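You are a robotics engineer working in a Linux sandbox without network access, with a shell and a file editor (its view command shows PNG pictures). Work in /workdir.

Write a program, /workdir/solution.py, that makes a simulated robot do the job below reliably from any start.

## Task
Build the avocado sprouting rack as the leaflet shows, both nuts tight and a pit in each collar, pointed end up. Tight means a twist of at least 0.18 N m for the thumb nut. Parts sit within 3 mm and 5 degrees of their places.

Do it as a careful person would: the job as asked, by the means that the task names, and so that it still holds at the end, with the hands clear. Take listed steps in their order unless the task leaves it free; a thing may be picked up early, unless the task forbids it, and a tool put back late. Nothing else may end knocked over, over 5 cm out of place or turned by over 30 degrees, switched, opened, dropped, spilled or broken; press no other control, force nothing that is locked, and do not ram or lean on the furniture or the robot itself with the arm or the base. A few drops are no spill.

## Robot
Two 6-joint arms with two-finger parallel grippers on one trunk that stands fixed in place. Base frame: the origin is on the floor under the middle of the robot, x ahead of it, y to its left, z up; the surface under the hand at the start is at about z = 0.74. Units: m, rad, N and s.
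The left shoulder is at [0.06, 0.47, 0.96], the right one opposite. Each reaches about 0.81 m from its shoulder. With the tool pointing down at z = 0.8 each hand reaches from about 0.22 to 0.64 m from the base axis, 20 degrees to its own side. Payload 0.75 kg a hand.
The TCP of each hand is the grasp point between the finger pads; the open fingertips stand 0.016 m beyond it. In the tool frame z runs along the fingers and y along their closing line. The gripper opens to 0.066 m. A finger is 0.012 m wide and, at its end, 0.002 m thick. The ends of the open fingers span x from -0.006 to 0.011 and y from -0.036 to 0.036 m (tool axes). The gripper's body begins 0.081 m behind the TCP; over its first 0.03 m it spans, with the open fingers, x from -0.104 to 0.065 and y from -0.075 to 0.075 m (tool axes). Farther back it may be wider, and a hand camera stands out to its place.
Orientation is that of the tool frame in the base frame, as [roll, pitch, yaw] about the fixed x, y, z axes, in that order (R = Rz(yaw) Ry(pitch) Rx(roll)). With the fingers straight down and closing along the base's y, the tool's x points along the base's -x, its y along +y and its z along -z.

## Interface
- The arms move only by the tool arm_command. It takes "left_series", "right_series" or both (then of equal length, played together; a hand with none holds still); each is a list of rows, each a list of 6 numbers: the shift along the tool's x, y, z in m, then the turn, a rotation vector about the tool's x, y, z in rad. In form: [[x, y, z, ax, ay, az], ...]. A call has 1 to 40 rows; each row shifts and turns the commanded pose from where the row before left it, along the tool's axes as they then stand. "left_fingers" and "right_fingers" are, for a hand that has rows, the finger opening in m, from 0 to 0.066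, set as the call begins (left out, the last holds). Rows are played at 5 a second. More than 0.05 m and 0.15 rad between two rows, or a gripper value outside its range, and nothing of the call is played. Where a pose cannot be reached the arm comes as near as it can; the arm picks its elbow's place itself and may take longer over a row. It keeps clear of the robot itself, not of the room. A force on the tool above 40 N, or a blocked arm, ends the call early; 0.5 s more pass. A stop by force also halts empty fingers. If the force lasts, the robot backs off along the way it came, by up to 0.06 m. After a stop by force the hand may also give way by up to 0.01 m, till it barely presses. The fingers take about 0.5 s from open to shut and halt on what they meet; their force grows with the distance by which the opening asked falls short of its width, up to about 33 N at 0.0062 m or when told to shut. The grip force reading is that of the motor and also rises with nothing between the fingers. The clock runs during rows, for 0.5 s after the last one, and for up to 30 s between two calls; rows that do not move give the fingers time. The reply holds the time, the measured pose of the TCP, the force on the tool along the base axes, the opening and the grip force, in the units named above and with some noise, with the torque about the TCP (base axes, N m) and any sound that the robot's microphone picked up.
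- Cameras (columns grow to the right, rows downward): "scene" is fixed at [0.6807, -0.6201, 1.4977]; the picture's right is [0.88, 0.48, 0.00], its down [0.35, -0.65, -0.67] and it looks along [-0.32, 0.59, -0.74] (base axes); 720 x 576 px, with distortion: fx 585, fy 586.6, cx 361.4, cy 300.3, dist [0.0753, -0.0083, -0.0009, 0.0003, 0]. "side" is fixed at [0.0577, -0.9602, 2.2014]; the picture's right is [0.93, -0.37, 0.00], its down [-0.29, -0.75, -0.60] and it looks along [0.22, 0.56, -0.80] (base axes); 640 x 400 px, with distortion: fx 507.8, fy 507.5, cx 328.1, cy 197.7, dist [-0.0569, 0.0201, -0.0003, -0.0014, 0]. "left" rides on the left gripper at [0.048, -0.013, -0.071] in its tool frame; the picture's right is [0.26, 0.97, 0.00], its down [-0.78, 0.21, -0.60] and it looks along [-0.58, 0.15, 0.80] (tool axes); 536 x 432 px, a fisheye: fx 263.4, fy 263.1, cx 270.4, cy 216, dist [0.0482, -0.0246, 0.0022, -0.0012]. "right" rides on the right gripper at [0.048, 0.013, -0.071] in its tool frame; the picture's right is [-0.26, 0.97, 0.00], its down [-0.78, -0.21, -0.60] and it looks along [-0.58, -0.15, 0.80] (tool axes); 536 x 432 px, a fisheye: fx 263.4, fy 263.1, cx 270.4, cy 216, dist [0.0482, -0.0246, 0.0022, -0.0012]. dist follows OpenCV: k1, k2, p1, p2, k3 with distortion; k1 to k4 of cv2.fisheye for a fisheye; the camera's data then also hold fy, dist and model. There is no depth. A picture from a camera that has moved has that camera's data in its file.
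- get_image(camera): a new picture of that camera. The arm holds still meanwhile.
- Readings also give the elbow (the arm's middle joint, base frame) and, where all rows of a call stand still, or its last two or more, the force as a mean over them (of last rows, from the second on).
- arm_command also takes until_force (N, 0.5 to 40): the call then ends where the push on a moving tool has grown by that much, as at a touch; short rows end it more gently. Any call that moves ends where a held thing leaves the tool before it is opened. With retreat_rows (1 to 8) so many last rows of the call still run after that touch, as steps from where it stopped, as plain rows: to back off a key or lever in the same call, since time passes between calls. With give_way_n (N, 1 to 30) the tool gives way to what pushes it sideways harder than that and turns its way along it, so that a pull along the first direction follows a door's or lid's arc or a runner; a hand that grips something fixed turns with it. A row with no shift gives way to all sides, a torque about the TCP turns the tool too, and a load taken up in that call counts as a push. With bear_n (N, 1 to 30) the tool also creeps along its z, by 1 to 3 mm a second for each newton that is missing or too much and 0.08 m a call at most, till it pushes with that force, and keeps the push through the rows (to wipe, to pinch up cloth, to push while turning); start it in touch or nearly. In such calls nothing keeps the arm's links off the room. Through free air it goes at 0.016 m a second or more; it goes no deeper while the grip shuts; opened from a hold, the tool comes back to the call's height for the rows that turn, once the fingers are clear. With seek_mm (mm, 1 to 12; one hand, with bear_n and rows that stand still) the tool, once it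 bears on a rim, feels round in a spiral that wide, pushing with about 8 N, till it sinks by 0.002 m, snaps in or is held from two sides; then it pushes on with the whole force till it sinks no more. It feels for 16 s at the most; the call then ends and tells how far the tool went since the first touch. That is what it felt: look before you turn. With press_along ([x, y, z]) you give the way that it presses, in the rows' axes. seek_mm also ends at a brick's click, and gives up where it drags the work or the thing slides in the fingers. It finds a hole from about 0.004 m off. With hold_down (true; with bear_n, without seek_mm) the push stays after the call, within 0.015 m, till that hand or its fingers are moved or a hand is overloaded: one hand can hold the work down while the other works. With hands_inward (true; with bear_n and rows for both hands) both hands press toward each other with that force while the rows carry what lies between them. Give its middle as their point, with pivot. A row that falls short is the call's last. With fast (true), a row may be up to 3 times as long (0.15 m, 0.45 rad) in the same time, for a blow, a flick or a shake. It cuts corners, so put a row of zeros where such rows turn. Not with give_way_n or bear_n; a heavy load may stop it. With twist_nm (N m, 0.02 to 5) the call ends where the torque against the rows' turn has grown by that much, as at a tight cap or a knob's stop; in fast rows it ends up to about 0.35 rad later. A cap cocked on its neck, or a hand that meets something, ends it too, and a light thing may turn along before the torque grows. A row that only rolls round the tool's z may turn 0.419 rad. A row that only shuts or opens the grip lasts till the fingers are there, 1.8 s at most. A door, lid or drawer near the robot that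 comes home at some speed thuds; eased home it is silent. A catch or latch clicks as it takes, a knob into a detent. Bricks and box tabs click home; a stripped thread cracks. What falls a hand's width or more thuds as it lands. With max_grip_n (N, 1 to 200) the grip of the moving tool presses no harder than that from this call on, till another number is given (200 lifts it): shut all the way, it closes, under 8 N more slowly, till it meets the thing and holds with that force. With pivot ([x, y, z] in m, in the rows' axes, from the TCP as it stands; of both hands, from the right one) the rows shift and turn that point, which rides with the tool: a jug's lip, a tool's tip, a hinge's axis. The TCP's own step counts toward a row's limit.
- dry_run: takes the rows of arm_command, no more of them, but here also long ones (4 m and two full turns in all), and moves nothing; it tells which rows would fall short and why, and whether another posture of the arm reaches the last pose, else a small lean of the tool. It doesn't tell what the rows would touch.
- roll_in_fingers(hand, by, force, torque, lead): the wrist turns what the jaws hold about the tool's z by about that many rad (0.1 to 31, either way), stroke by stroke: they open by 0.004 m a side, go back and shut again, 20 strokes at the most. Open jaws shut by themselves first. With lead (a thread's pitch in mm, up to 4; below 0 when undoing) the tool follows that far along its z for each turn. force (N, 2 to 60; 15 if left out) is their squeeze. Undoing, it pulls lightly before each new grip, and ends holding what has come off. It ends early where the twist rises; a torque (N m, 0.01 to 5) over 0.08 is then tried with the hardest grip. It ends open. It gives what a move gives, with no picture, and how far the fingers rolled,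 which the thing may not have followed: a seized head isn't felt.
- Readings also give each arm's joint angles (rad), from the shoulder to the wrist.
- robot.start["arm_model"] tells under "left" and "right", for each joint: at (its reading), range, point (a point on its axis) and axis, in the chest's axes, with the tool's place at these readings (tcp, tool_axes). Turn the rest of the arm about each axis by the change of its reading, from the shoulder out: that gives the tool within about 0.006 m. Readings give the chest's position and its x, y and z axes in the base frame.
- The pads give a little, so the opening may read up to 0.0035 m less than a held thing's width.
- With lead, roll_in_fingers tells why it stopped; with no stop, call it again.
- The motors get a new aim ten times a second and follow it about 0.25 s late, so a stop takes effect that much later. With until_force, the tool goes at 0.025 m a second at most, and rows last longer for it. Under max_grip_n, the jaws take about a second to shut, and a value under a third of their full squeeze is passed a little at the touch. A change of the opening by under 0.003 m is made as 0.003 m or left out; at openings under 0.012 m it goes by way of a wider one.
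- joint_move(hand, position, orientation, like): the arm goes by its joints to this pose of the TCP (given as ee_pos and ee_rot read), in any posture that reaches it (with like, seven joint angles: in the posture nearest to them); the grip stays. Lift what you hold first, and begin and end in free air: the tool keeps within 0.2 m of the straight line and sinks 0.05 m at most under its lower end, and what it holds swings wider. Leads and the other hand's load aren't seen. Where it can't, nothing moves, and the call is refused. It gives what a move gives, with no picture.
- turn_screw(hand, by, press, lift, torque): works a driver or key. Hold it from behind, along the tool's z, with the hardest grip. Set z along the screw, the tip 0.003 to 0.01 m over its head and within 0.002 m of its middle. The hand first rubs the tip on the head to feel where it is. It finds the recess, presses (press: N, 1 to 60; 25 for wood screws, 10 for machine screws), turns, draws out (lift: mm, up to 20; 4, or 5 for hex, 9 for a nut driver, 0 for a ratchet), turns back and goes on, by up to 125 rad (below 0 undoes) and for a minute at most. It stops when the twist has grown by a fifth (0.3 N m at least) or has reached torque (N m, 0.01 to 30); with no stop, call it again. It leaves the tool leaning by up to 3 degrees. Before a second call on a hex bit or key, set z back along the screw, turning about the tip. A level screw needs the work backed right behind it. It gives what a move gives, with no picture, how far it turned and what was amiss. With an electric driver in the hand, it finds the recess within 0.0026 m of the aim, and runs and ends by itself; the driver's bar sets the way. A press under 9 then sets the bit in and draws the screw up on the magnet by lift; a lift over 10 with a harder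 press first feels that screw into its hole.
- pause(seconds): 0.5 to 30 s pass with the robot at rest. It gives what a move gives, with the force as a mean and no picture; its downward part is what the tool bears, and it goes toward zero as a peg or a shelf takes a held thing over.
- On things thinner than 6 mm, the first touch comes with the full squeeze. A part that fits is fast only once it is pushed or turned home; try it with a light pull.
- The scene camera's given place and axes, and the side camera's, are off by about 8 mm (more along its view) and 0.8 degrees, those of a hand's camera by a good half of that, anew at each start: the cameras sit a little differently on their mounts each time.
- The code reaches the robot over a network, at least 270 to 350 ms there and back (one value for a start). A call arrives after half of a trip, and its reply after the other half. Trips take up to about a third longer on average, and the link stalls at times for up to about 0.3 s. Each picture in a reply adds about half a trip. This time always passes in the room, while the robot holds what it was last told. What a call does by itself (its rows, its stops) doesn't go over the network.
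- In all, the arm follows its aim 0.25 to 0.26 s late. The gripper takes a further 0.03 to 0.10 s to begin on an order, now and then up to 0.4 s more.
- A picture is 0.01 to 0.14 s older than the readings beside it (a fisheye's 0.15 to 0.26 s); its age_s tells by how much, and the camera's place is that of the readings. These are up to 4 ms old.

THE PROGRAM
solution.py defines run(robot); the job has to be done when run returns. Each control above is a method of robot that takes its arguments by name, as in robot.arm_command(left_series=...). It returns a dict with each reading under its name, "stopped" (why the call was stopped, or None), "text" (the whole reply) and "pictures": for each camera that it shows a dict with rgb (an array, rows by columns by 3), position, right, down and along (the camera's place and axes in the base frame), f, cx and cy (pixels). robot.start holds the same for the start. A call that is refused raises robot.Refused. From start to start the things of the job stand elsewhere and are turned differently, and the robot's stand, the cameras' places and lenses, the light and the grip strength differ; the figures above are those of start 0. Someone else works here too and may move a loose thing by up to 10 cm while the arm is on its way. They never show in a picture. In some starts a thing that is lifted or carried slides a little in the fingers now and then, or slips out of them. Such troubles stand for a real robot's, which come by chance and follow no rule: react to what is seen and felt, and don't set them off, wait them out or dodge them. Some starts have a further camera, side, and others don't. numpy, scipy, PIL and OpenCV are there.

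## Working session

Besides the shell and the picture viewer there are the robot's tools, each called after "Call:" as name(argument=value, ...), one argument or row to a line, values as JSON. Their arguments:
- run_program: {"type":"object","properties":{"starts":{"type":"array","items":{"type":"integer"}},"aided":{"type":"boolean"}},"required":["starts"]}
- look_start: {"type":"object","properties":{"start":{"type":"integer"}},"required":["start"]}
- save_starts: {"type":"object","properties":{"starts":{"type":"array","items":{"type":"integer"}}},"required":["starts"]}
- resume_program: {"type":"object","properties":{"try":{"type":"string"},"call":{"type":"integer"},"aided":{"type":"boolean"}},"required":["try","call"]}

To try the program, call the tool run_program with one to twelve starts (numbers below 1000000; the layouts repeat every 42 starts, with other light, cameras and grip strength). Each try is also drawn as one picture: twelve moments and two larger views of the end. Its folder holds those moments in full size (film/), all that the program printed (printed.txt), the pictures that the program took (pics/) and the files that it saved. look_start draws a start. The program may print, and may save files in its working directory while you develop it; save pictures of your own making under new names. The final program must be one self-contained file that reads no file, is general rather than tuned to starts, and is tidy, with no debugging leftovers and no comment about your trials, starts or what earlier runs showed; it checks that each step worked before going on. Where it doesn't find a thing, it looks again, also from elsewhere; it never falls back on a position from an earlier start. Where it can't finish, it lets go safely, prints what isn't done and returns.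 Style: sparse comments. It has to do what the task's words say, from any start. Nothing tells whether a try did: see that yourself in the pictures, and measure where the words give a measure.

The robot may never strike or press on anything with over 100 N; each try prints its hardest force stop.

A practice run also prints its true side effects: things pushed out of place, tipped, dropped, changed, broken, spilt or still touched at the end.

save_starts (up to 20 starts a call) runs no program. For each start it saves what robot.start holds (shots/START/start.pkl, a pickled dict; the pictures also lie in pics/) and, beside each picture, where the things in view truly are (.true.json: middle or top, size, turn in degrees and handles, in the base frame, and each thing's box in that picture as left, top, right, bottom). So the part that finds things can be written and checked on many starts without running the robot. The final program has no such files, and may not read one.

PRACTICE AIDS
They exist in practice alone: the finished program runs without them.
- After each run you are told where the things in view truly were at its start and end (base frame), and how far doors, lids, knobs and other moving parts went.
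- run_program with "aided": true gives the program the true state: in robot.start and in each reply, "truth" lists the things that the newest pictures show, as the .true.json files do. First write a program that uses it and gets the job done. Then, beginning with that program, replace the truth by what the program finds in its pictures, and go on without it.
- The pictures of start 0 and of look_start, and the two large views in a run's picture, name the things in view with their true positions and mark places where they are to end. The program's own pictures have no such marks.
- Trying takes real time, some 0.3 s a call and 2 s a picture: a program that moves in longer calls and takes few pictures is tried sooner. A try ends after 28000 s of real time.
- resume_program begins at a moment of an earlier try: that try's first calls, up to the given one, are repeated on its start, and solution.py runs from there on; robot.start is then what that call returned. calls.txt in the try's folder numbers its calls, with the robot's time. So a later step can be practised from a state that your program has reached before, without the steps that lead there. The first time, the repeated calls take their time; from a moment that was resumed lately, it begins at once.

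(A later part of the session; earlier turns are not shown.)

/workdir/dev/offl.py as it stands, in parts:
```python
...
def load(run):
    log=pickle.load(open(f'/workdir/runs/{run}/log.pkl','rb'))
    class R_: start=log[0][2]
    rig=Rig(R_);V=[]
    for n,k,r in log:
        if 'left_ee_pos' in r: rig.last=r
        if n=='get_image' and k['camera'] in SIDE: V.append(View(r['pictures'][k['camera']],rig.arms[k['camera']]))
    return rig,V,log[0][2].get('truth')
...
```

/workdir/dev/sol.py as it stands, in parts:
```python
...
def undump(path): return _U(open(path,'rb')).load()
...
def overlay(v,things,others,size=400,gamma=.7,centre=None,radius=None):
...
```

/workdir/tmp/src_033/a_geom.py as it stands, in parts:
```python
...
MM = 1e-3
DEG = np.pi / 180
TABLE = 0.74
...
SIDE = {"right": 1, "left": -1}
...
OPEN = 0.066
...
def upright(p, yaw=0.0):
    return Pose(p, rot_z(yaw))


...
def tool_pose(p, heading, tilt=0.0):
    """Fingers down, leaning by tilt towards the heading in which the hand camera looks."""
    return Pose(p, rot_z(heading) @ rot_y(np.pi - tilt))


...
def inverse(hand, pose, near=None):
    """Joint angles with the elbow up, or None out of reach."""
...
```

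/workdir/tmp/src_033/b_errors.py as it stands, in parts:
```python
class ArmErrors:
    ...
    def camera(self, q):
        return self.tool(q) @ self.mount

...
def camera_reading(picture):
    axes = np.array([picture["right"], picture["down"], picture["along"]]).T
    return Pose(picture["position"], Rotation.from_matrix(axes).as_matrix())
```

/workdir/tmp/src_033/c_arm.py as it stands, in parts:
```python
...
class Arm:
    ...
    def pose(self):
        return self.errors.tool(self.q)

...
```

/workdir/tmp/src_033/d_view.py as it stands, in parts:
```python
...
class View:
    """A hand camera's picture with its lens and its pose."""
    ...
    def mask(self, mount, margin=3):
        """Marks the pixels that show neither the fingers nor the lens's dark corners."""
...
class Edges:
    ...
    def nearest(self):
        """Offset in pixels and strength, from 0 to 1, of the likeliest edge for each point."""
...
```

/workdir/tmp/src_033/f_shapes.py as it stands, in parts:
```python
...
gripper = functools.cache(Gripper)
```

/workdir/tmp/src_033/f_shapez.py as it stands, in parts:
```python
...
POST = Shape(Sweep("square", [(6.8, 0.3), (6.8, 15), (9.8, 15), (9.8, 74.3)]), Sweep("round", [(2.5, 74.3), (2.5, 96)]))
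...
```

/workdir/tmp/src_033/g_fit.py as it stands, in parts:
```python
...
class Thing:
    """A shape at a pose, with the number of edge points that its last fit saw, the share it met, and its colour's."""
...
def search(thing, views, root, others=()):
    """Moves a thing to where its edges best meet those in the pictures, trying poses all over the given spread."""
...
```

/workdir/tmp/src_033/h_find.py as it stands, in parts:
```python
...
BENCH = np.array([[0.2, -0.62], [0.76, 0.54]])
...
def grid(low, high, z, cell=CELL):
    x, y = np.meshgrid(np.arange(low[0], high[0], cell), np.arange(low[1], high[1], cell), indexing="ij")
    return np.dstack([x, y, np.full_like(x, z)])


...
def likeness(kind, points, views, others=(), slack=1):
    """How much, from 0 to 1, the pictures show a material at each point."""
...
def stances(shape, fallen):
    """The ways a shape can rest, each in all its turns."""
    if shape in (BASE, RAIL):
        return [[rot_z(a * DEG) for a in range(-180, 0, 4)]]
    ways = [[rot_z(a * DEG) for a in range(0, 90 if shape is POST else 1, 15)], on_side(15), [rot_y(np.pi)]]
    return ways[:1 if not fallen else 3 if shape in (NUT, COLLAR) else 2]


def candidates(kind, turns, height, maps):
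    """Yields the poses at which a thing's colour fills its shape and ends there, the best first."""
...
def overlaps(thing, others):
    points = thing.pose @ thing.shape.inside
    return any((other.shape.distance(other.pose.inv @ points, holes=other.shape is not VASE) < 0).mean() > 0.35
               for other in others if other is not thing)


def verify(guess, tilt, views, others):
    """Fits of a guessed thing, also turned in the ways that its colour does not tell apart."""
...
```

```bash
cd /workdir; sed -n 1,62p src/d_view.py; cat dev/offl.py; ls runs/033_start60/pics | grep png | sed -n 3,8p; cat runs/033_start60/pics/$(ls runs/033_start60/pics | grep json | grep -v true | sed -n 6p) | tr -d ' \n' | cut -c1-400
```

```text
# ---------------------------------------------------------------- pictures

# Sections of a finger in the tool frame: z, x from, x to, and y from, y to beyond half the opening.
FINGER = np.array([[15.7, -1.5, 8.3, -0.2, 2], [0, -7, 11.3, 1.4, 8.5], [-15, -12.5, 14.3, 2.9, 15],
                   [-27, -18, 16.5, 4.1, 20], [-38, -28, 24.5, 5.3, 25], [-48, -28, 24, 6.3, 28],
                   [-73, -23, 19, 7, 30]]) * MM
FINGER_EDGES = np.array([[[-1.5, -0.17, 15.7], [-19.8, 4.96, -34.3]], [[0, -0.17, 15.7], [6.7, -0.17, 15.7]],
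                         [[8.24, 1.93, 15.7], [14.25, 15, -14.3]]]) * MM


def finger_corners(width):
    """Corners of both fingers' sections: (finger, section, corner, xyz)."""
    one = FINGER[:, [[1, 3, 0], [1, 4, 0], [2, 4, 0], [2, 3, 0]]] + [0, width / 2, 0]
    return np.array([one, one * [1, -1, 1]])


class View:
    """A hand camera's picture with its lens and its pose."""

    def __init__(self, picture, arm):
        self.rgb = np.ascontiguousarray(picture["rgb"], np.float32)
        self.focal = np.array([picture["f"], picture["fy"]])
        self.middle = np.array([picture["cx"], picture["cy"]])
        self.dist = picture["dist"]
        self.hand, self.width, self.white = arm.hand, arm.width, arm.white
        q = inverse(arm.hand, camera_reading(picture) @ arm.errors.nominal_mount.inv, arm.q)
        self.q = arm.q if q is None else q
        self.pose = arm.errors.camera(self.q)
        self.blocked = arm.rig.arms[OTHER[arm.hand]].body
        self.mask(arm.errors.mount)

    def stretch(self, angle):
        k, a2 = self.dist, angle * angle
        return 1 + a2 * (k[0] + a2 * (k[1] + a2 * (k[2] + a2 * k[3])))

    def pixels(self, local):
        r = np.hypot(local[..., 0], local[..., 1]) + 1e-12
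        angle = np.arctan2(r, local[..., 2])
        return self.middle + self.focal * local[..., :2] * (angle * self.stretch(np.minimum(angle, 1.4)) / r)[..., None]

    def project(self, points):
        return self.pixels((points - self.pose.p) @ self.pose.R)

    def rays(self, pixels):
        xy = (pixels - self.middle) / self.focal
        r = angle = norm(xy) + 1e-12
        for _ in range(6):
            angle = r / self.stretch(angle)
        return np.concatenate([xy * (np.sin(angle) / r)[..., None], np.cos(angle)[..., None]], -1)

    def mask(self, mount, margin=3):
        """Marks the pixels that show neither the fingers nor the lens's dark corners."""
        free = np.zeros(self.rgb.shape[:2], np.uint8)
        cv2.circle(free, np.int32(self.middle), int(1.09 * self.focal[0]), 1, -1)
        corners = finger_corners(self.width)
        rings = np.concatenate([corners, (corners + np.roll(corners, 1, 2)) / 2], 2)
        for finger in self.pixels(mount.inv @ rings):
            for pair in zip(finger, finger[1:]):
                cv2.fillConvexPoly(free, cv2.convexHull(np.int32(np.concatenate(pair) + 0.5)), 0)
        free[-25:] = 0
        self.free = cv2.erode(free, np.ones((2 * margin + 1,) * 2, np.uint8), borderValue=0)

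from sol import *
import pickle,time,sys
from util import mont,dots
np.set_printoptions(precision=2,suppress=True,linewidth=180)
def load(run):
    log=pickle.load(open(f'/workdir/runs/{run}/log.pkl','rb'))
    class R_: start=log[0][2]
    rig=Rig(R_);V=[]
    for n,k,r in log:
        if 'left_ee_pos' in r: rig.last=r
        if n=='get_image' and k['camera'] in SIDE: V.append(View(r['pictures'][k['camera']],rig.arms[k['camera']]))
    return rig,V,log[0][2].get('truth')
def crude_masks(V):
    for h in SIDE:
        W=[v for v in V if v.hand==h and v.width>.064]
        m=(np.percentile([v.rgb.max(2) for v in W[:16]],85,axis=0)>60).astype(np.uint8)
        for v in W: v.free=cv2.erode(m,np.ones((5,5),np.uint8))
def calibrated(run):
    rig,V,truth=load(run)
    S=[v for h in SIDE for v in [v for v in V if v.hand==h and v.width>.064][:16]]
    c=Calibration(S,{h:a.errors for h,a in rig.arms.items()})
    for v in V:
        if v not in S: v.pose=rig.arms[v.hand].errors.camera(v.q);v.mask(rig.arms[v.hand].errors.mount)
    return rig,V,truth,c
def unview(d):
    v=View.__new__(View);v.__dict__.update(d);v.pose=Pose(*d['pose']);v.rgb=np.float32(v.rgb);v.blocked=Thing('hand',gripper(66),Pose([0,0,5]));return v
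000_scene.png
000_side.png
006_right.png
009_right.png
011_right.png
014_right.png
{"position":[0.2821,-0.3462,1.0521],"right":[0.2587,0.9659,0.0027],"down":[0.7758,-0.2094,0.5952],"along":[0.5755,-0.1519,-0.8036],"f":263.4,"cx":270.4,"cy":216.0,"fy":263.1,"dist":[0.0482,-0.0246,0.0022,-0.0012],"model":"fisheye","age_s":0.181}
```

```bash
cd /workdir/dev; cat > rv.py <<'E'
"""views of a run, rebuilt from its pics and a checkpoint"""
from offl import *
import glob,os,json,sol
def cks(run): return sorted(int(os.path.basename(f)[:-4]) for f in glob.glob(f'/workdir/runs/{run}/ck/*.pkl'))
def job(run,n): return undump(f'/workdir/runs/{run}/ck/{n}.pkl')
def views(run,J,lo,hi):
    V=[]
    for f in sorted(glob.glob(f'/workdir/runs/{run}/pics/*.png'),key=lambda f:int(os.path.basename(f).split('_')[0])):
        n,h=os.path.basename(f)[:-4].split('_')
        if h in SIDE and lo<int(n)<=hi:
            p=json.load(open(f[:-4]+'.json'));p['rgb']=cv2.imread(f)[...,::-1];a=J.arms[h]
            q=inverse(h,camera_reading(p)@a.errors.nominal_mount.inv)
            v=View(p,a);v.q=q;v.pose=a.errors.camera(q);v.width=OPEN;v.mask(a.errors.mount);v.n=int(n)
            v.blocked=Thing('hand',gripper(66),tool_pose([.3,.38*SIDE[h],1.02],0));V.append(v)
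    return V
def sheet(V,things,others=(),size=300,cols=5,radius=None):
    T=[overlay(v,things,others,size,radius=radius)[...,::-1] for v in V];T+=[0*T[0]]*(-len(T)%cols)
    return np.vstack([np.hstack(T[i:i+cols]) for i in range(0,len(T),cols)])
E
cat > g15.py <<'E'
from rv import *
run='033_start60';J=job(run,134);V=views(run,J,0,68);S=J.scene;print(len(V))
others=[t for t in S.things if t.kind!='post']
maps=functools.cache(lambda z: likeness('post',grid(*BENCH,z),V,slack=2))
for p in itertools.islice(candidates('post',stances(POST,False)[0],TABLE+.004,maps),10):
    g=Thing('post',POST,p);print((p.p/MM).round(),overlaps(g,others),[((f.pose.p/MM).round().tolist(),round(f.pose.yaw/DEG),round(float(f.support),2),round(float(f.tint),2)) for f in verify(g,.5,V,others)])
t=Thing('post',POST,upright([.399,-.24,.75],4*DEG));c=nearest(V,t.middle,10)
cv2.imwrite('/workdir/tmp/a.png',sheet(c,[t],others))
E
python3 g15.py | cut -c1-230
```

```text
24
[ 608. -590.  744.] False [([598.0, -583.0, 745.0], -1, 0.36, 0.65), ([610.0, -601.0, 745.0], 60, 0.37, 0.69), ([599.0, -578.0, 746.0], -35, 0.35, 0.61)]
[ 403. -320.  744.] False [([404.0, -320.0, 750.0], 4, 0.61, 0.9), ([405.0, -320.0, 750.0], 5, 0.61, 0.9), ([405.0, -320.0, 750.0], 4, 0.61, 0.9)]
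[ 618. -608.  744.] False [([609.0, -612.0, 748.0], 14, 0.35, 0.49), ([622.0, -616.0, 748.0], 30, 0.4, 0.64), ([617.0, -592.0, 746.0], -37, 0.33, 0.63)]
[ 558. -610.  744.] False [([557.0, -616.0, 740.0], 1, 0.34, 0.51), ([543.0, -613.0, 744.0], 35, 0.43, 0.51), ([563.0, -614.0, 743.0], -46, 0.34, 0.53)]
[ 515. -580.  744.] False [([523.0, -579.0, 747.0], 56, 0.38, 0.51), ([520.0, -580.0, 742.0], 88, 0.33, 0.51), ([511.0, -579.0, 747.0], 34, 0.33, 0.45)]
[ 393. -243.  744.] False [([399.0, -241.0, 749.0], 4, 0.68, 0.79), ([399.0, -240.0, 749.0], 4, 0.66, 0.79), ([399.0, -241.0, 750.0], -9, 0.42, 0.8)]
[230. -30. 744.] False [([229.0, -35.0, 742.0], -2, 0.24, 0.36), ([246.0, -22.0, 748.0], 27, 0.19, 0.11), ([230.0, -12.0, 741.0], -16, 0.24, 0.34)]
[ 533. -593.  744.] False [([539.0, -588.0, 750.0], 45, 0.38, 0.53), ([523.0, -579.0, 747.0], 84, 0.35, 0.5), ([529.0, -608.0, 743.0], 16, 0.36, 0.39)]
[ 490. -353.  744.] False [([489.0, -350.0, 743.0], 3, 0.3, 0.49), ([496.0, -341.0, 744.0], 39, 0.28, 0.47), ([492.0, -354.0, 744.0], -46, 0.26, 0.5)]
[508. 350. 744.] True [([506.0, 349.0, 749.0], 50, 0.25, 0.34), ([508.0, 353.0, 745.0], 79, 0.26, 0.29), ([508.0, 354.0, 743.0], 16, 0.25, 0.32)]
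```

View /workdir/tmp/a.png

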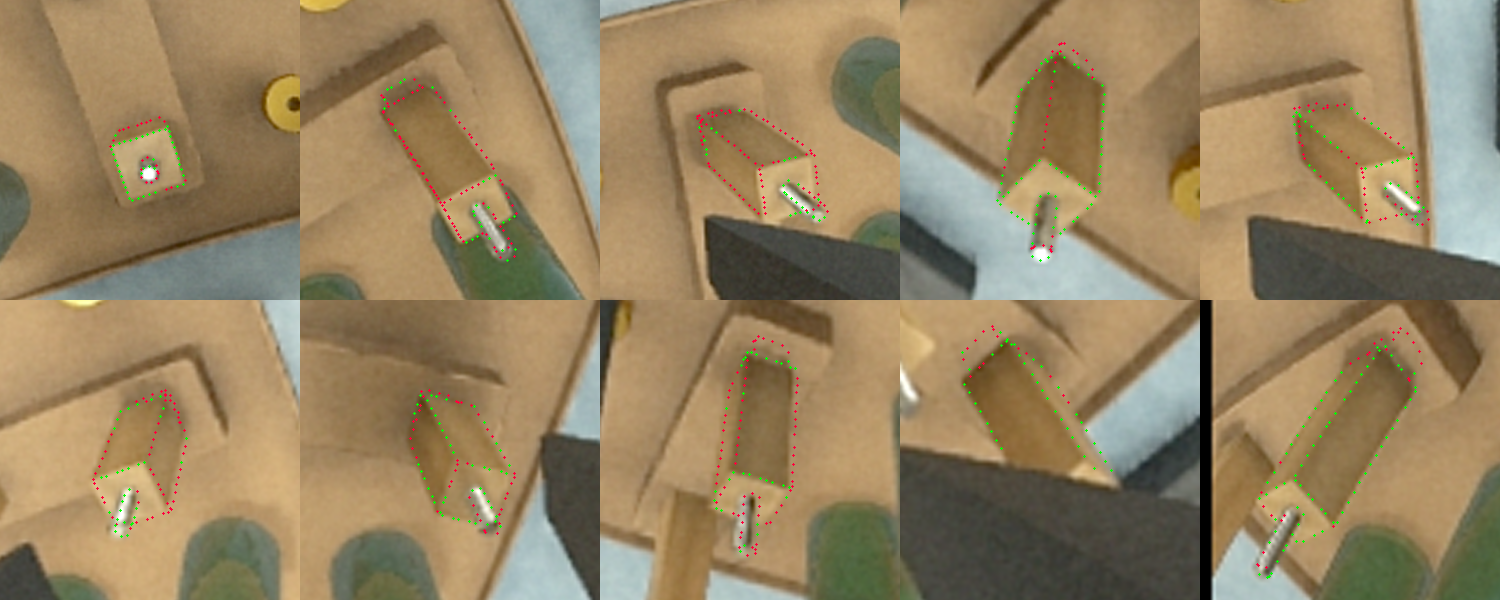

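```bash
cd /workdir; cat > dev/g16.py <<'E'
import re,glob,sys,collections,numpy as np
G=collections.defaultdict(list);B=collections.defaultdict(list)
for f in sorted(sum((glob.glob(f'/workdir/runs/{r}_*/out.txt') for r in sys.argv[1:]),[])):
    k=None
    for l in open(f):
        if l.startswith('pick'): k=l.split()[1];k='collar' if k in('red','blue','white','yellow') else k;fits=[];lean=int(l.split()[-1])>20
        elif k and (m:=re.search(r'fit#\d+ \w+ ([\d.]+)/(\d+)/([\d.]+)',l)): fits.append((float(m[1]),float(m[3])))
        elif k and l.startswith('  deliver') and fits: G[k,lean].append(max(fits));k=None
        elif k and l.startswith('TROUBLE'):
            if 'not where' in l and fits: B[k].append(max(fits))
            k=None
for k in sorted(G): print(k,len(G[k]),np.percentile(G[k],[0,2,10,50],axis=0).T.round(2).tolist())
for k in B: print('bad',k,sorted(b[0] for b in B[k]))
E
python3 dev/g16.py 030 031 032 033 | cut -c1-250; grep -v "route\|shut\|settled\|align\|sunk" runs/033_start45/out.txt | awk '/DROP red/{on=1} on' | grep -v "fit#.*\(vase\|yellow\|blue\|white\|base\|nut\)\|review" | head -24 | cut -c1-170;  grep -v "route\|shut\|settled\|align\|sunk" runs/033_start59/out.txt | awk '/DROP vase/{on=1} on' | grep -v "fit#\|review" | head -12 | cut -c1-170
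```

```text
('collar', False) 237 [[0.46, 0.51, 0.54, 0.63], [0.58, 0.62, 0.8, 0.91]]
('collar', True) 3 [[0.54, 0.54, 0.55, 0.6], [0.93, 0.93, 0.93, 0.94]]
('nut', False) 115 [[0.53, 0.56, 0.62, 0.69], [0.11, 0.16, 0.25, 0.73]]
('pit', False) 620 [[0.39, 0.55, 0.67, 0.8], [0.6, 0.71, 0.82, 0.91]]
('pit', True) 34 [[0.55, 0.56, 0.63, 0.78], [0.75, 0.76, 0.85, 0.9]]
('post', False) 136 [[0.54, 0.56, 0.57, 0.64], [0.06, 0.12, 0.24, 0.85]]
('post', True) 3 [[0.69, 0.69, 0.69, 0.7], [0.31, 0.32, 0.37, 0.59]]
('rail', False) 47 [[0.55, 0.7, 0.77, 0.84], [0.54, 0.57, 0.67, 0.82]]
('vase', False) 192 [[0.5, 0.55, 0.6, 0.64], [0.23, 0.48, 0.71, 0.76]]
('vase', True) 1 [[0.81, 0.81, 0.81, 0.81], [0.78, 0.78, 0.78, 0.78]]
bad pit [0.05, 0.09, 0.16, 0.78, 0.85, 0.93]
bad nut [0.04, 0.07, 0.09, 0.09, 0.17]
bad collar [0.05, 0.06, 0.07, 0.08, 0.11, 0.14, 0.25, 0.27, 0.28, 0.3, 0.31, 0.32]
bad rail [0.06, 0.17]
bad post [0.3, 0.3, 0.31, 0.31, 0.32, 0.32, 0.32, 0.32, 0.33, 0.33, 0.35, 0.38, 0.39, 0.39, 0.4, 0.45, 0.48, 0.5, 0.54]
DROP red [ 460. -104.  896.]
   [#840 arm_command] None ['heard: thud']
TROUBLE dropped on purpose: left the tool
   lost red [ 459. -104.  737.] 0.63 218 0.89
--- checkpoint 913 t=2092.7 real=2724
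TROUBLE a red collar is missing
   found red [ 446. -106.  762.] 177 0.39 0.78 [0.56, 0.54, 0.52, 0.51, 0.51, 0.5]
--- checkpoint 982 t=2363.0 real=2994
pick red by right cost 21.3 tilt 135 heading -3 lean 177
      fit#985 red 0.30/183/0.76 [0.1 -0.1 -1.4] [-0.0 -0.4 -0.9]
      fit#985 red 0.30/185/0.76 [-0.3 -0.1 -1.0] [0.1 -0.2 -1.3]
TROUBLE the red collar is not where it should be
   lost red [ 446. -106.  762.] 0.3 185 0.76
--- checkpoint 1056 t=2675.1 real=3300
TROUBLE a red collar is missing
--- checkpoint 1128 t=2977.2 real=3593
TROUBLE a red collar is missing
   found red [ 446. -106.  761.] 178 0.39 0.75 [0.57, 0.57, 0.52, 0.52, 0.51, 0.5]
--- checkpoint 1197 t=3257.1 real=3848
pick red by right cost 19.8 tilt 140 heading 178 lean 178
      fit#1200 red 0.28/197/0.90 [-1.9 -0.1 0.4] [0.0 0.2 -0.1]
      fit#1200 red 0.28/195/0.90 [-2.0 -0.0 0.5] [0.2 0.1 1.8]
TROUBLE the red collar is not where it should be
   lost red [ 446. -106.  761.] 0.28 195 0.9
DROP vase [516. -19. 875.]
TROUBLE dropped on purpose: left the tool
   lost vase [518. -15. 743.] 0.67 193 0.77
   found vase [536. -15. 764.] 90 0.79 0.89 [0.93, 0.92, 0.9, 0.81, 0.8, 0.8]
--- checkpoint 551 t=1326.3 real=1724
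pick vase by right cost 2.4 tilt 35 heading 58 lean 0
  deliver vase by right to [457.  67. 759.] cost 1.2 seat
    gap [ 0.6 -0.1  1.1]
  placed vase off [0.8 0.1 0.4] lean 0.4 [ 0.1 -0.4] holds true tilt 0 z 0.811
--- checkpoint 591 t=1422.0 real=1847
pick vase by right cost 1.1 tilt 25 heading 15 lean 0
  deliver vase by right to [465.   2. 760.] cost 0.6 seat
```

```bash
cd /workdir; wc -l src/*.py
```

```text
   187 src/a_geom.py
    43 src/b_errors.py
   163 src/c_arm.py
   111 src/d_view.py
   150 src/e_slam.py
   121 src/f_shapes.py
    24 src/f_shapez.py
   129 src/g_fit.py
   142 src/h_find.py
   297 src/i_scene.py
   227 src/j_plan.py
   453 src/k_job.py
  2047 total
```

```bash
cd /workdir; cat src/h_find.py
```

```text
# ---------------------------------------------------------------- finding things

# Each material's range of tones (log red/green, log blue/green, log green, all against the table's), and its blur.
TONES = {"table": ((0, 0, 0.1), (0.02, 0, -0.3), 0.04),
         "base": ((0.12, -0.08, -0.6), (0.14, -0.1, -1.2), 0.05),
         "rail": ((0.36, -0.23, -0.6), (0.5, -0.39, -1.3), 0.045),
         "post": ((0.43, -0.56, -0.45), (0.51, -0.7, -0.85), 0.045),
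         "nut": ((0.38, -0.9, 0), (0.5, -1.5, -0.8), 0.16),
         "vase": ((-0.3, -0.3, -0.9), (0.08, -0.5, -0.7), 0.17),
         "pit": ((0.52, -0.47, -0.6), (0.59, -0.63, -1.1), 0.045),
         "red": ((0.8, -0.2, -0.7), (1.5, -0.55, -1.5), 0.15),
         "blue": ((0, 0.27, -0.5), (-0.45, 0.58, -1.15), 0.11),
         "yellow": ((0.33, -0.9, 0), (0.4, -2.2, -0.4), 0.14),
         "white": ((0.13, -0.1, 0.3), (0.17, -0.15, 0.1), 0.045)}
COLLARS = ("yellow", "blue", "white", "red")
SHAPES = {"base": BASE, "rail": RAIL, "post": POST, "nut": NUT, "vase": VASE, "pit": PIT, **dict.fromkeys(COLLARS, COLLAR)}
BENCH = np.array([[0.2, -0.62], [0.76, 0.54]])
CELL = 2.5 * MM


def name(kind):
    return f"{kind} collar" if kind in COLLARS else kind


def grid(low, high, z, cell=CELL):
    x, y = np.meshgrid(np.arange(low[0], high[0], cell), np.arange(low[1], high[1], cell), indexing="ij")
    return np.dstack([x, y, np.full_like(x, z)])


def table_colour(views):
    points = grid((0.38, -0.2), (0.62, 0.2), TABLE, 0.01).reshape(-1, 3)
    colours = np.concatenate([v.colours(v.project(points))[v.shows(v.project(points))] for v in views])
    blue = colours[:, 2] - colours[:, 0] / 2
    return np.median(colours[blue > np.median(blue)], 0)


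def likeness(kind, points, views, others=(), slack=1):
    """How much, from 0 to 1, the pictures show a material at each point."""
    a, b, blur = TONES[kind]
    scale = np.array([blur, blur, 0.25]) * slack
    flat = points.reshape(-1, 3)
    total, count = np.zeros(len(flat)), np.full(len(flat), 0.1)
    for view in views:
        offset = flat - view.pose.p
        at = np.flatnonzero((offset @ view.pose.R[:, 2] > 0.4 * norm(offset)) & (norm(offset) < 0.45))
        pixels = view.project(flat[at])
        shown = view.shows(pixels)
        for thing in others:
            shown[shown] = ~thing.hides(flat[at[shown]], view.pose.p)
        at = at[shown]
        light = np.log((view.colours(pixels[shown]) + 8) / (view.white + 8))
        tone, line = (light[:, [0, 2, 1]] - light[:, 1:2] * [1, 1, 0] - a) / scale, np.subtract(b, a) / scale
        miss = tone - np.clip(tone @ line / (line @ line), 0, 1)[:, None] * line
        weight = (0.25 / np.maximum(norm(offset[at]), 0.15)) ** 2
        total[at] += weight * np.exp(-0.5 * (miss ** 2).sum(1))
        count[at] += weight
    return (total / count).reshape(points.shape[:-1])


def resting(shape, R, place):
    """The pose of a shape that is turned so and lies on a place."""
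    middle = R @ shape.box.mean(0)
    return Pose(place - np.r_[middle[:2], (shape.points @ R[2]).min()], R)


def on_side(step):
    return [rot_z(a * DEG) @ rot_y(np.pi / 2) for a in range(0, 360, step)]


def stances(shape, fallen):
    """The ways a shape can rest, each in all its turns."""
    if shape in (BASE, RAIL):
        return [[rot_z(a * DEG) for a in range(-180, 0, 4)]]
    ways = [[rot_z(a * DEG) for a in range(0, 90 if shape is POST else 1, 15)], on_side(15), [rot_y(np.pi)]]
    return ways[:1 if not fallen else 3 if shape in (NUT, COLLAR) else 2]


def candidates(kind, turns, height, maps):
    """Yields the poses at which a thing's colour fills its shape and ends there, the best first."""
    shape, scores = SHAPES[kind], []
    poses = [resting(shape, R, UP * height) for R in turns]
    for pose in poses:
        corners = pose @ shape.hull
        size, radius = np.ptp(corners[:, 2]), (abs(corners[:, :2]).max(0) // CELL + 6) * CELL
        score, levels = 1, (0.8,) if size < 0.03 else (0.3, 0.7) if size < 0.1 else (0.08, 0.5, 0.92)
        for z in (round(height + share * size, 3) for share in levels):
            distance = shape.distance(pose.inv @ grid(-radius, radius + CELL / 2, z), holes=shape is not VASE)
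            inside, around = distance < 0, (distance > 3 * MM) & (distance < 12 * MM)
            match = cv2.filter2D(maps(z), -1, inside / inside.sum() - around / around.sum(), borderType=cv2.BORDER_CONSTANT)
            score = score * np.maximum(match, 0) ** (1 / len(levels))
        scores.append(score)
    best, which, places = np.max(scores, 0), np.argmax(scores, 0), grid(*BENCH, 0)
    while best.max() > 0.04:
        at = np.unravel_index(best.argmax(), best.shape)
        yield poses[which[at]].shifted(places[at])
        best[norm(places - places[at]) < max(0.018, shape.box[1, 1])] = 0


def nearest(views, point, count=8):
    """Copies of the closest views that show a point."""
    showing = [view for view in views if view.shows(view.project(point))]
    return [copy.copy(view) for view in sorted(showing, key=lambda view: norm(view.pose.p - point))[:count]]


def tint(thing, views, others):
    """How much the pictures show a thing's colour where it is thought to be."""
    shares = likeness(thing.kind, thing.pose @ thing.shape.inside, views, [t for t in others if t is not thing], 2)
    return np.sort(shares)[len(shares) // 2:].mean()


def overlaps(thing, others):
    points = thing.pose @ thing.shape.inside
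    return any((other.shape.distance(other.pose.inv @ points, holes=other.shape is not VASE) < 0).mean() > 0.35
               for other in others if other is not thing)


def verify(guess, tilt, views, others):
    """Fits of a guessed thing, also turned in the ways that its colour does not tell apart."""
    lying, fits = 0.5 < guess.pose.lean < 2.6, []
    for yaw in (0, 180) if lying else (0, 30, -30) if guess.shape is POST else (0,):
        thing = Thing(guess.kind, guess.shape, spun(guess.pose, yaw * DEG, guess.middle))
        close, lever = nearest(views, thing.middle), thing.pose.p - thing.middle
        if len(close) >= 3:
            angle = 8 if lying else tilt
            search(thing, close, spread([7, 7, 4], [angle, angle, 8], lever=lever), others)
            refine({thing: spread(3, [2 * angle, 2 * angle, 3], lever=lever)}, close, others)
            thing.tint = tint(thing, close, others)
            fits.append(thing)
    return fits


def find(kind, count, heights, fallen, views, others):
    """Fits of things of a kind at the places, apart from the known ones, that look most like them."""
    maps = functools.cache(lambda z: likeness(kind, grid(*BENCH, z), views, slack=1 if kind == "vase" else 2))
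    fits = []
    for turns, height in itertools.product(stances(SHAPES[kind], fallen), heights):
        guesses = (Thing(kind, SHAPES[kind], pose) for pose in candidates(kind, turns, height, maps))
        for guess in itertools.islice((guess for guess in guesses if not overlaps(guess, others)), count):
            fits += verify(guess, 0.5, views, others)
    return fits
```

```bash
cd /workdir; cat src/i_scene.py
```

```text
# ---------------------------------------------------------------- the scene

PARTS = {"base": 1, "rail": 1, **dict.fromkeys(COLLARS, 1), "pit": 4, "vase": 4, "post": 2, "nut": 2}
SURE, FAIR = 0.68, 0.56
SWAY = {BASE: 0.5, RAIL: 0.5, PIT: 15}
THREAD, PITCH = 6 * MM, 1 * MM

# In mm and degrees: how deep a part goes in, how true it is aimed, its play, and how far off it may be found to sit.
Fit = collections.namedtuple("Fit", "depth aim play off lean")
FITS = {POST: Fit(15, 0.7, 0.8, 4.5, 4), RAIL: Fit(21, 0.8, 0.8, 4.5, 4), NUT: Fit(4, 0.7, 1, 4.5, 15),
        VASE: Fit(77, 0.9, 0.6, 3.2, 4), COLLAR: Fit(8, 1, 1.5, 3, 4), PIT: Fit(2, 0.6, 1, 6, 25)}


class Seat:
    """Where a part goes in the rack, as a point (in mm) of each part that bears it."""

    def __init__(self, kind, anchors, thing=None):
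        self.kind, self.anchors, self.thing = kind, anchors, thing
        self.fit = FITS.get(SHAPES[kind])
        self.tries, self.run, self.finished = 0, 0.0, False

    @property
    def supports(self):
        return [seat.thing for seat in self.anchors]

    @property
    def foot(self):
        return next(iter(self.anchors)).foot if self.anchors else self.thing

    @property
    def pose(self):
        points = [(seat.thing or seat).pose @ (np.array(point) * MM) for seat, point in self.anchors.items()]
        along = self.foot.pose.R.T @ (points[-1] - points[0])
        yaw = np.arctan2(along[1], along[0]) if norm(along) > 0.1 else 0
        return Pose(np.mean(points, 0) - UP * min(self.run, THREAD), self.foot.pose.R @ rot_z(yaw))

    @property
    def done(self):
        return self.thing is not None and (self.finished or self.kind not in ("nut", "pit"))

    def lean(self, thing):
        return (self.pose.inv @ thing.pose).lean / DEG

    def holds(self, thing, share=1.0):
        """Whether a part sits here, within a share of what is allowed; after many tries a little more will do."""
        off, share = (self.pose.inv @ thing.middle - thing.shape.box.mean(0)) / MM, share + 0.1 * max(self.tries - 2, 0)
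        height = max(off[2], 0) if thing.shape is NUT else abs(off[2])
        return max(norm(off[:2]), height) < self.fit.off * share and self.lean(thing) < self.fit.lean * share

    def take(self, thing):
        lower = (self.pose.p - thing.pose.p)[2]
        if thing.shape is NUT and abs(lower) > 2.5 * MM:
            self.run = np.clip(min(self.run, THREAD) + lower, 0, THREAD)
        if thing.shape is PIT:
            self.finished &= self.lean(thing) < 7
        else:
            thing.pose = Pose([*thing.middle[:2], self.pose.p[2]], self.pose.R)
        self.thing, thing.seat = thing, self

    def clear(self):
        self.thing.seat = None
        self.thing, self.run, self.finished = None, 0.0, False


class Spot:
    """A place on the table where a part waits for the other hand, or for a better hold."""

    supports, fit = (), Fit(0, 3, 0, 0, 0)

    def __init__(self, pose):
        self.pose, self.tries = pose, 0


def leaflet(base):
    """The rack's seats in the order of the leaflet's steps."""
    foot = Seat("base", {}, base)
    posts = [Seat("post", {foot: (x, 0, 7.3)}) for x in SOCKETS]
    rail = Seat("rail", {post: (0, 0, 75.6) for post in posts})
    nuts = [Seat("nut", {post: (0, 0, 93.1)}) for post in posts]
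    vases = [Seat("vase", {foot: (x, 0, 16.7), rail: (x, 0, -66.2)}) for x in SLOTS]
    collars = [Seat(colour, {vase: (0, 0, 102.9)}) for colour, vase in zip(COLLARS, vases)]
    pits = [Seat("pit", {collars[i]: (0, 0, 8.5)}) for i in (1, 2, 0, 3)]
    return [*posts, rail, *nuts, *vases, *collars, *pits]


def standing(thing, scale=1):
    """How far a thing that stands still may be from where it is thought to be."""
    if thing.shape is BASE:
        return spread(0.02, 0.005)
    if thing.seat:
        play, top = thing.seat.fit.play, UP * thing.shape.height
        return spread([play, play, 0.2], [0.02, 0.02, 0.3]) if thing.shape is RAIL else spread([play, play, 0.2], [0.3, 0.3, 1.5], lever=-top)
    tilt, yaw = (0.1, 0.8) if thing.shape is RAIL else (0.3, 1.5)
    return spread([2.5 * scale, 2.5 * scale, 0.7], [tilt, tilt, yaw * scale], lever=thing.pose.p - thing.middle)


def let_go(thing, seated):
    """Ever wider spreads for how far a thing may be from where it was set down."""
    lever = thing.pose.p - thing.middle
    if not seated:
        return [spread([shift, shift, 2], [0.2, 0.2, 3], lever=lever) for shift in (2, 6)]
    if thing.shape is PIT:
        return [spread(0.8, [tilt, tilt, 0.1], lever=-BALL) for tilt in (6, 15, 35)]
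    return [spread([1.5, 1.5, 2], 3, lever=lever)]


class Scene:
    """What is known about the table: its height and bare places, the parts, and whatever else stands on it."""

    def __init__(self):
        self.things, self.table, self.clutter, self.bare = [], TABLE, None, None
        self.lost = [Thing(kind, SHAPES[kind], None) for kind, count in PARTS.items() for _ in range(count)]
        self.base, self.home, self.up, self.astray = self.lost[0], None, UP, False
        self.robot = [Thing("robot", TRUNK, Pose())] + [Thing("robot", COLUMN, Pose(shoulder(hand))) for hand in SIDE]

    @property
    def rack(self):
        return [self.base] + [thing for thing in self.things if thing.seat]

    def of(self, kind):
        return [thing for thing in self.things if thing.kind == kind]

    def bears(self, thing):
        return any(other.seat and thing in other.seat.supports for other in self.things)

    def lose(self, thing):
        say('   lost', thing.kind, (thing.pose.p / MM).round(), round(thing.support, 2), thing.seen, round(thing.tint, 2))  # dev
        if thing.seat:
            thing.seat.clear()
        if thing in self.things:
            self.things.remove(thing)
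            self.lost.append(thing)

    def carry(self, change):
        for thing in self.rack:
            thing.pose = change @ thing.pose

    def level(self, pose):
        return Pose(pose.p, turn(np.cross(UP, self.up)) @ rot_z(pose.yaw))

    def rebase(self, pose):
        """Puts the base, with all that stands in it, flat on the table at a new place."""
        self.home = self.level(pose)
        self.carry(self.home.change_from(self.base.pose))

    def tumbled(self, views):
        """Yields pits at all leans in the collars that seem to hold an unknown one."""
        for collar in (thing for thing in self.things if thing.shape is COLLAR):
            pit = Thing("pit", PIT, collar.pose.shifted(UP * 7.5 * MM))
            if not overlaps(pit, self.things) and tint(pit, views, self.things) > 0.2:
                yield pit
                for heading, lean in itertools.product(range(0, 180, 30), (35, 60, 85)):
                    R = rot_z(heading * DEG) @ rot_y(lean * DEG)
                    yield Thing("pit", PIT, Pose(pit.pose @ BALL - R @ BALL, R))

    def discover(self, views, least, kinds=PARTS):
        """Finds lost things; the farther from where one was last, the better it has to fit."""
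        def merit(thing, fit):
            return fit.merit - (0.6 * min(norm(fit.middle - thing.middle), 0.4) if thing.pose else 0)

        fallen = self.bare is not None
        for kind in kinds:
            lost = [thing for thing in self.lost if thing.kind == kind]
            if not lost:
                continue
            heights = self.table + np.array([4, 21])[:1 + (fallen and kind != "base")] * MM
            fits = find(kind, len(lost) + 3, heights, fallen, views, self.things)
            guesses = [thing for thing in lost if thing.pose] + (list(self.tumbled(views)) if fallen and kind == "pit" else [])
            fits += [fit for guess in guesses for fit in verify(guess, SWAY.get(guess.shape, 4), views, self.things)]
            fits = [fit for fit in fits if fit.tint > 0.15 and fit.hull[:, 2].min() > self.table - 0.008]
            for thing, fit in sorted(itertools.product(lost, fits), key=lambda pair: -merit(*pair)):
                if thing in self.lost and merit(thing, fit) > least and not overlaps(fit, self.things):
                    if fallen: say('   found', kind, (fit.pose.p / MM).round(), round(fit.pose.lean / DEG), round(fit.support, 2), round(fit.tint, 2), sorted((round(float(merit(thing, f)), 2) for f in fits), reverse=True)[:6])  # dev
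                    thing.support, thing.tint, thing.seen = fit.support, fit.tint, fit.seen  # dev
                    if thing is self.base and fallen:
                        self.rebase(fit.pose)
                    else:
                        thing.pose = fit.pose
                    self.lost.remove(thing)
                    self.things.append(thing)

    def map(self, views, landmarks):
        """Takes the table's height and slope from the parts, and notes what else stands on it."""
        rows = [np.array([t.pose.p for t in self.things if t.shape is shape]).reshape(-1, 3) for shape in (COLLAR, PIT)]
        x, _, z = np.vstack([row - row.sum(0) / max(len(row), 1) for row in rows]).T
        self.up = unit(np.cross([1, 0, x @ z / (x @ x + 0.01)], self.base.pose.R[:, 0]))
        self.up, self.table = self.up * np.sign(self.up[2]), self.base.pose.p[2] - 0.3 * MM
        self.rebase(self.base.pose)
        for pit in self.of("pit"):
            pit.pose = self.level(pit.pose).shifted(pit.middle - self.level(pit.pose) @ PIT.box.mean(0))
        for a, b in itertools.combinations([post.pose.p for post in self.of("post")], 2):
            if abs(norm(b - a) - 0.08) < 4 * MM and min(a[2], b[2]) > self.table + 6 * MM:
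                self.things.append(Thing("holder", HOLDER, upright((a + b) / 2, np.arctan2(*(b - a)[1::-1]))))
        apart = np.min([t.shape.distance(t.pose.inv @ landmarks, holes=False) for t in self.things], 0) > 0.015
        high = landmarks[apart & (landmarks[:, 2] > self.table + 0.025) & (landmarks[:, 0] > 0.35)]
        self.clutter = KDTree(high[KDTree(high).query(high, 4)[0][:, -1] < 0.04])
        bare = cv2.blur(likeness("table", grid(*BENCH, self.table), views), (3, 3)) > 0.35
        self.bare = cv2.distanceTransform(np.pad(np.uint8(bare), 1), cv2.DIST_L2, 5)[1:-1, 1:-1] * CELL

    def match(self, view, pivot, start, root):
        """How the rack has to be moved to fit a view, or None; notes whether the view shows that it is elsewhere."""
        rack = Sketch([thing for thing in self.rack if thing.shape is not VASE], pivot, view, self.things)
        rack.pose = start @ rack.pose
        search(rack, [view], root)
        refine({rack: root}, [view])
        change, fits = rack.pose.change_from(Pose(pivot)), rack.support > 0.38
        say(f'      align {root[0, 0] / MM:.1f} {rack.support:.2f}/{rack.seen}', ((change @ pivot - pivot) / MM).round(1), (turn_of(change.R) / DEG).round(1), ((self.base.pose.p - self.home.p) / MM).round(1))  # dev
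        self.astray = rack.seen >= 160 and not fits
        return change if rack.seen >= 40 and fits else None

    def align(self, views, pivot):
        """Shifts the rack to where the first view shows it, and the other views till they agree."""
        for scale, trust in ((1, 0.2), (4, 1)):
            root = spread([2.5 * scale, 2.5 * scale, 1.5], [0.02, 0.02, 0.5 * scale])
            if change := self.match(views[0], pivot, self.home.change_from(self.base.pose), root):
                self.carry(change)
                self.home = self.home.plus(trust * self.base.pose.minus(self.home))
            if not self.astray:
                break
        for view in views[1:]:
            if not self.astray and (change := self.match(view, pivot, Pose(), spread(3, 0.4))):
                view.pose = change.inv @ view.pose

    def fit(self, roots, views):
        """Updates those of the things that the pictures show; seated ones are sought round their seats."""
        before, views = {thing: thing.pose for thing in roots}, [copy.copy(view) for view in views]
        for thing, root in roots.items():
            if thing.seat:
                thing.pose = thing.seat.pose
            search(thing, views, root, self.things)
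        refine(roots, views, self.things)
        for thing in roots:
            thing.tint = tint(thing, views, self.things)
        show(roots, before, views, self.things)  # dev
        for thing in roots:
            if not thing.present or thing is self.base:
                thing.pose = before[thing]

    def locate(self, thing, roots, views, supports=()):
        """Fits a thing and what bears it, over ever wider spreads till the fit is good; False where it is not there."""
        if supports or thing in self.rack:
            views = [copy.copy(view) for view in views]
            self.align(views, thing.middle)
        start, best = thing.pose, (0, None)
        for root in roots:
            thing.pose = start
            self.fit({**{support: standing(support) for support in supports}, thing: root}, views)
            if thing.present and thing.support > best[0] + 0.04:
                best = thing.support, thing.pose, thing.seen, thing.tint
            if best[0] > 0.56:
                break
        if best[1]:
            thing.support, thing.pose, thing.seen, thing.tint = best
        return bool(best[1])

    def review(self, things, views):
        """Takes things for lost that pictures ought to show and don't, and for loose where they sit askew."""
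        for thing in things:
            close, seat = [view for view in nearest(views, thing.middle, 4) if norm(view.pose.p - thing.middle) < 0.35], thing.seat
            if len(close) >= 2:
                found = self.locate(thing, let_go(thing, True) if seat else [standing(thing)], close, seat.supports if seat else ())
                if seat: report('  review', thing, seat)  # dev
                if thing.gone:
                    self.lose(thing)
                elif seat and found and seat.holds(thing, 1.25):
                    seat.take(thing)
                elif seat and found and thing.shape is not NUT:
                    seat.clear()

    def clearance(self, points, room=0, without=(), also=()):
        """The least distance, up to 4 cm, from points to anything, lost things at their last places included."""
        gap = np.minimum(points[:, 2] - self.table, 0.04)
        if self.clutter is not None:
            gap = np.minimum(gap, self.clutter.query(points, distance_upper_bound=0.06)[0] - 0.015)
        for thing in [t for t in self.things + self.lost if t.pose and t not in without] + self.robot + list(also):
            local = thing.pose.inv @ points
            near = (abs(local - np.clip(local, *thing.shape.box)) < 0.04).all(1)
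            if near.any():
                gap[near] = np.minimum(gap[near], thing.shape.distance(local[near]))
        return (gap - room).min()

    def spots(self, thing, R, count):
        """Bare places for a thing that is turned so, as close as can be to both shoulders."""
        def free(place):
            foot = (outline + place) * [1, 1, 0] + UP * (self.table + 0.01)
            cells = np.clip((foot[:, :2] - BENCH[0]) / CELL + 0.5, 0, np.array(self.bare.shape) - 1).astype(int)
            return self.bare[tuple(cells.T)].min() > 0.018 and all(t.distance(foot).min() > 0.025 for t in self.things if t is not thing)

        outline, places = resting(thing.shape, R, 0 * UP) @ thing.shape.hull, grid(*BENCH, self.table)[::3, ::3][self.bare[::3, ::3] > 0.028]
        far = np.max([norm(places - shoulder(hand)) for hand in SIDE], 0)
        found = []
        for place in places[np.argsort(np.maximum(far, 0.6) + 0.2 * abs(places[:, 0] - 0.35) + 0.1 * abs(places[:, 1]))]:
            if len(found) < count and all(norm(place - other) > 0.04 for other in found) and free(place):
                found.append(place)
        return [Spot(resting(thing.shape, R, place)) for place in found]
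```

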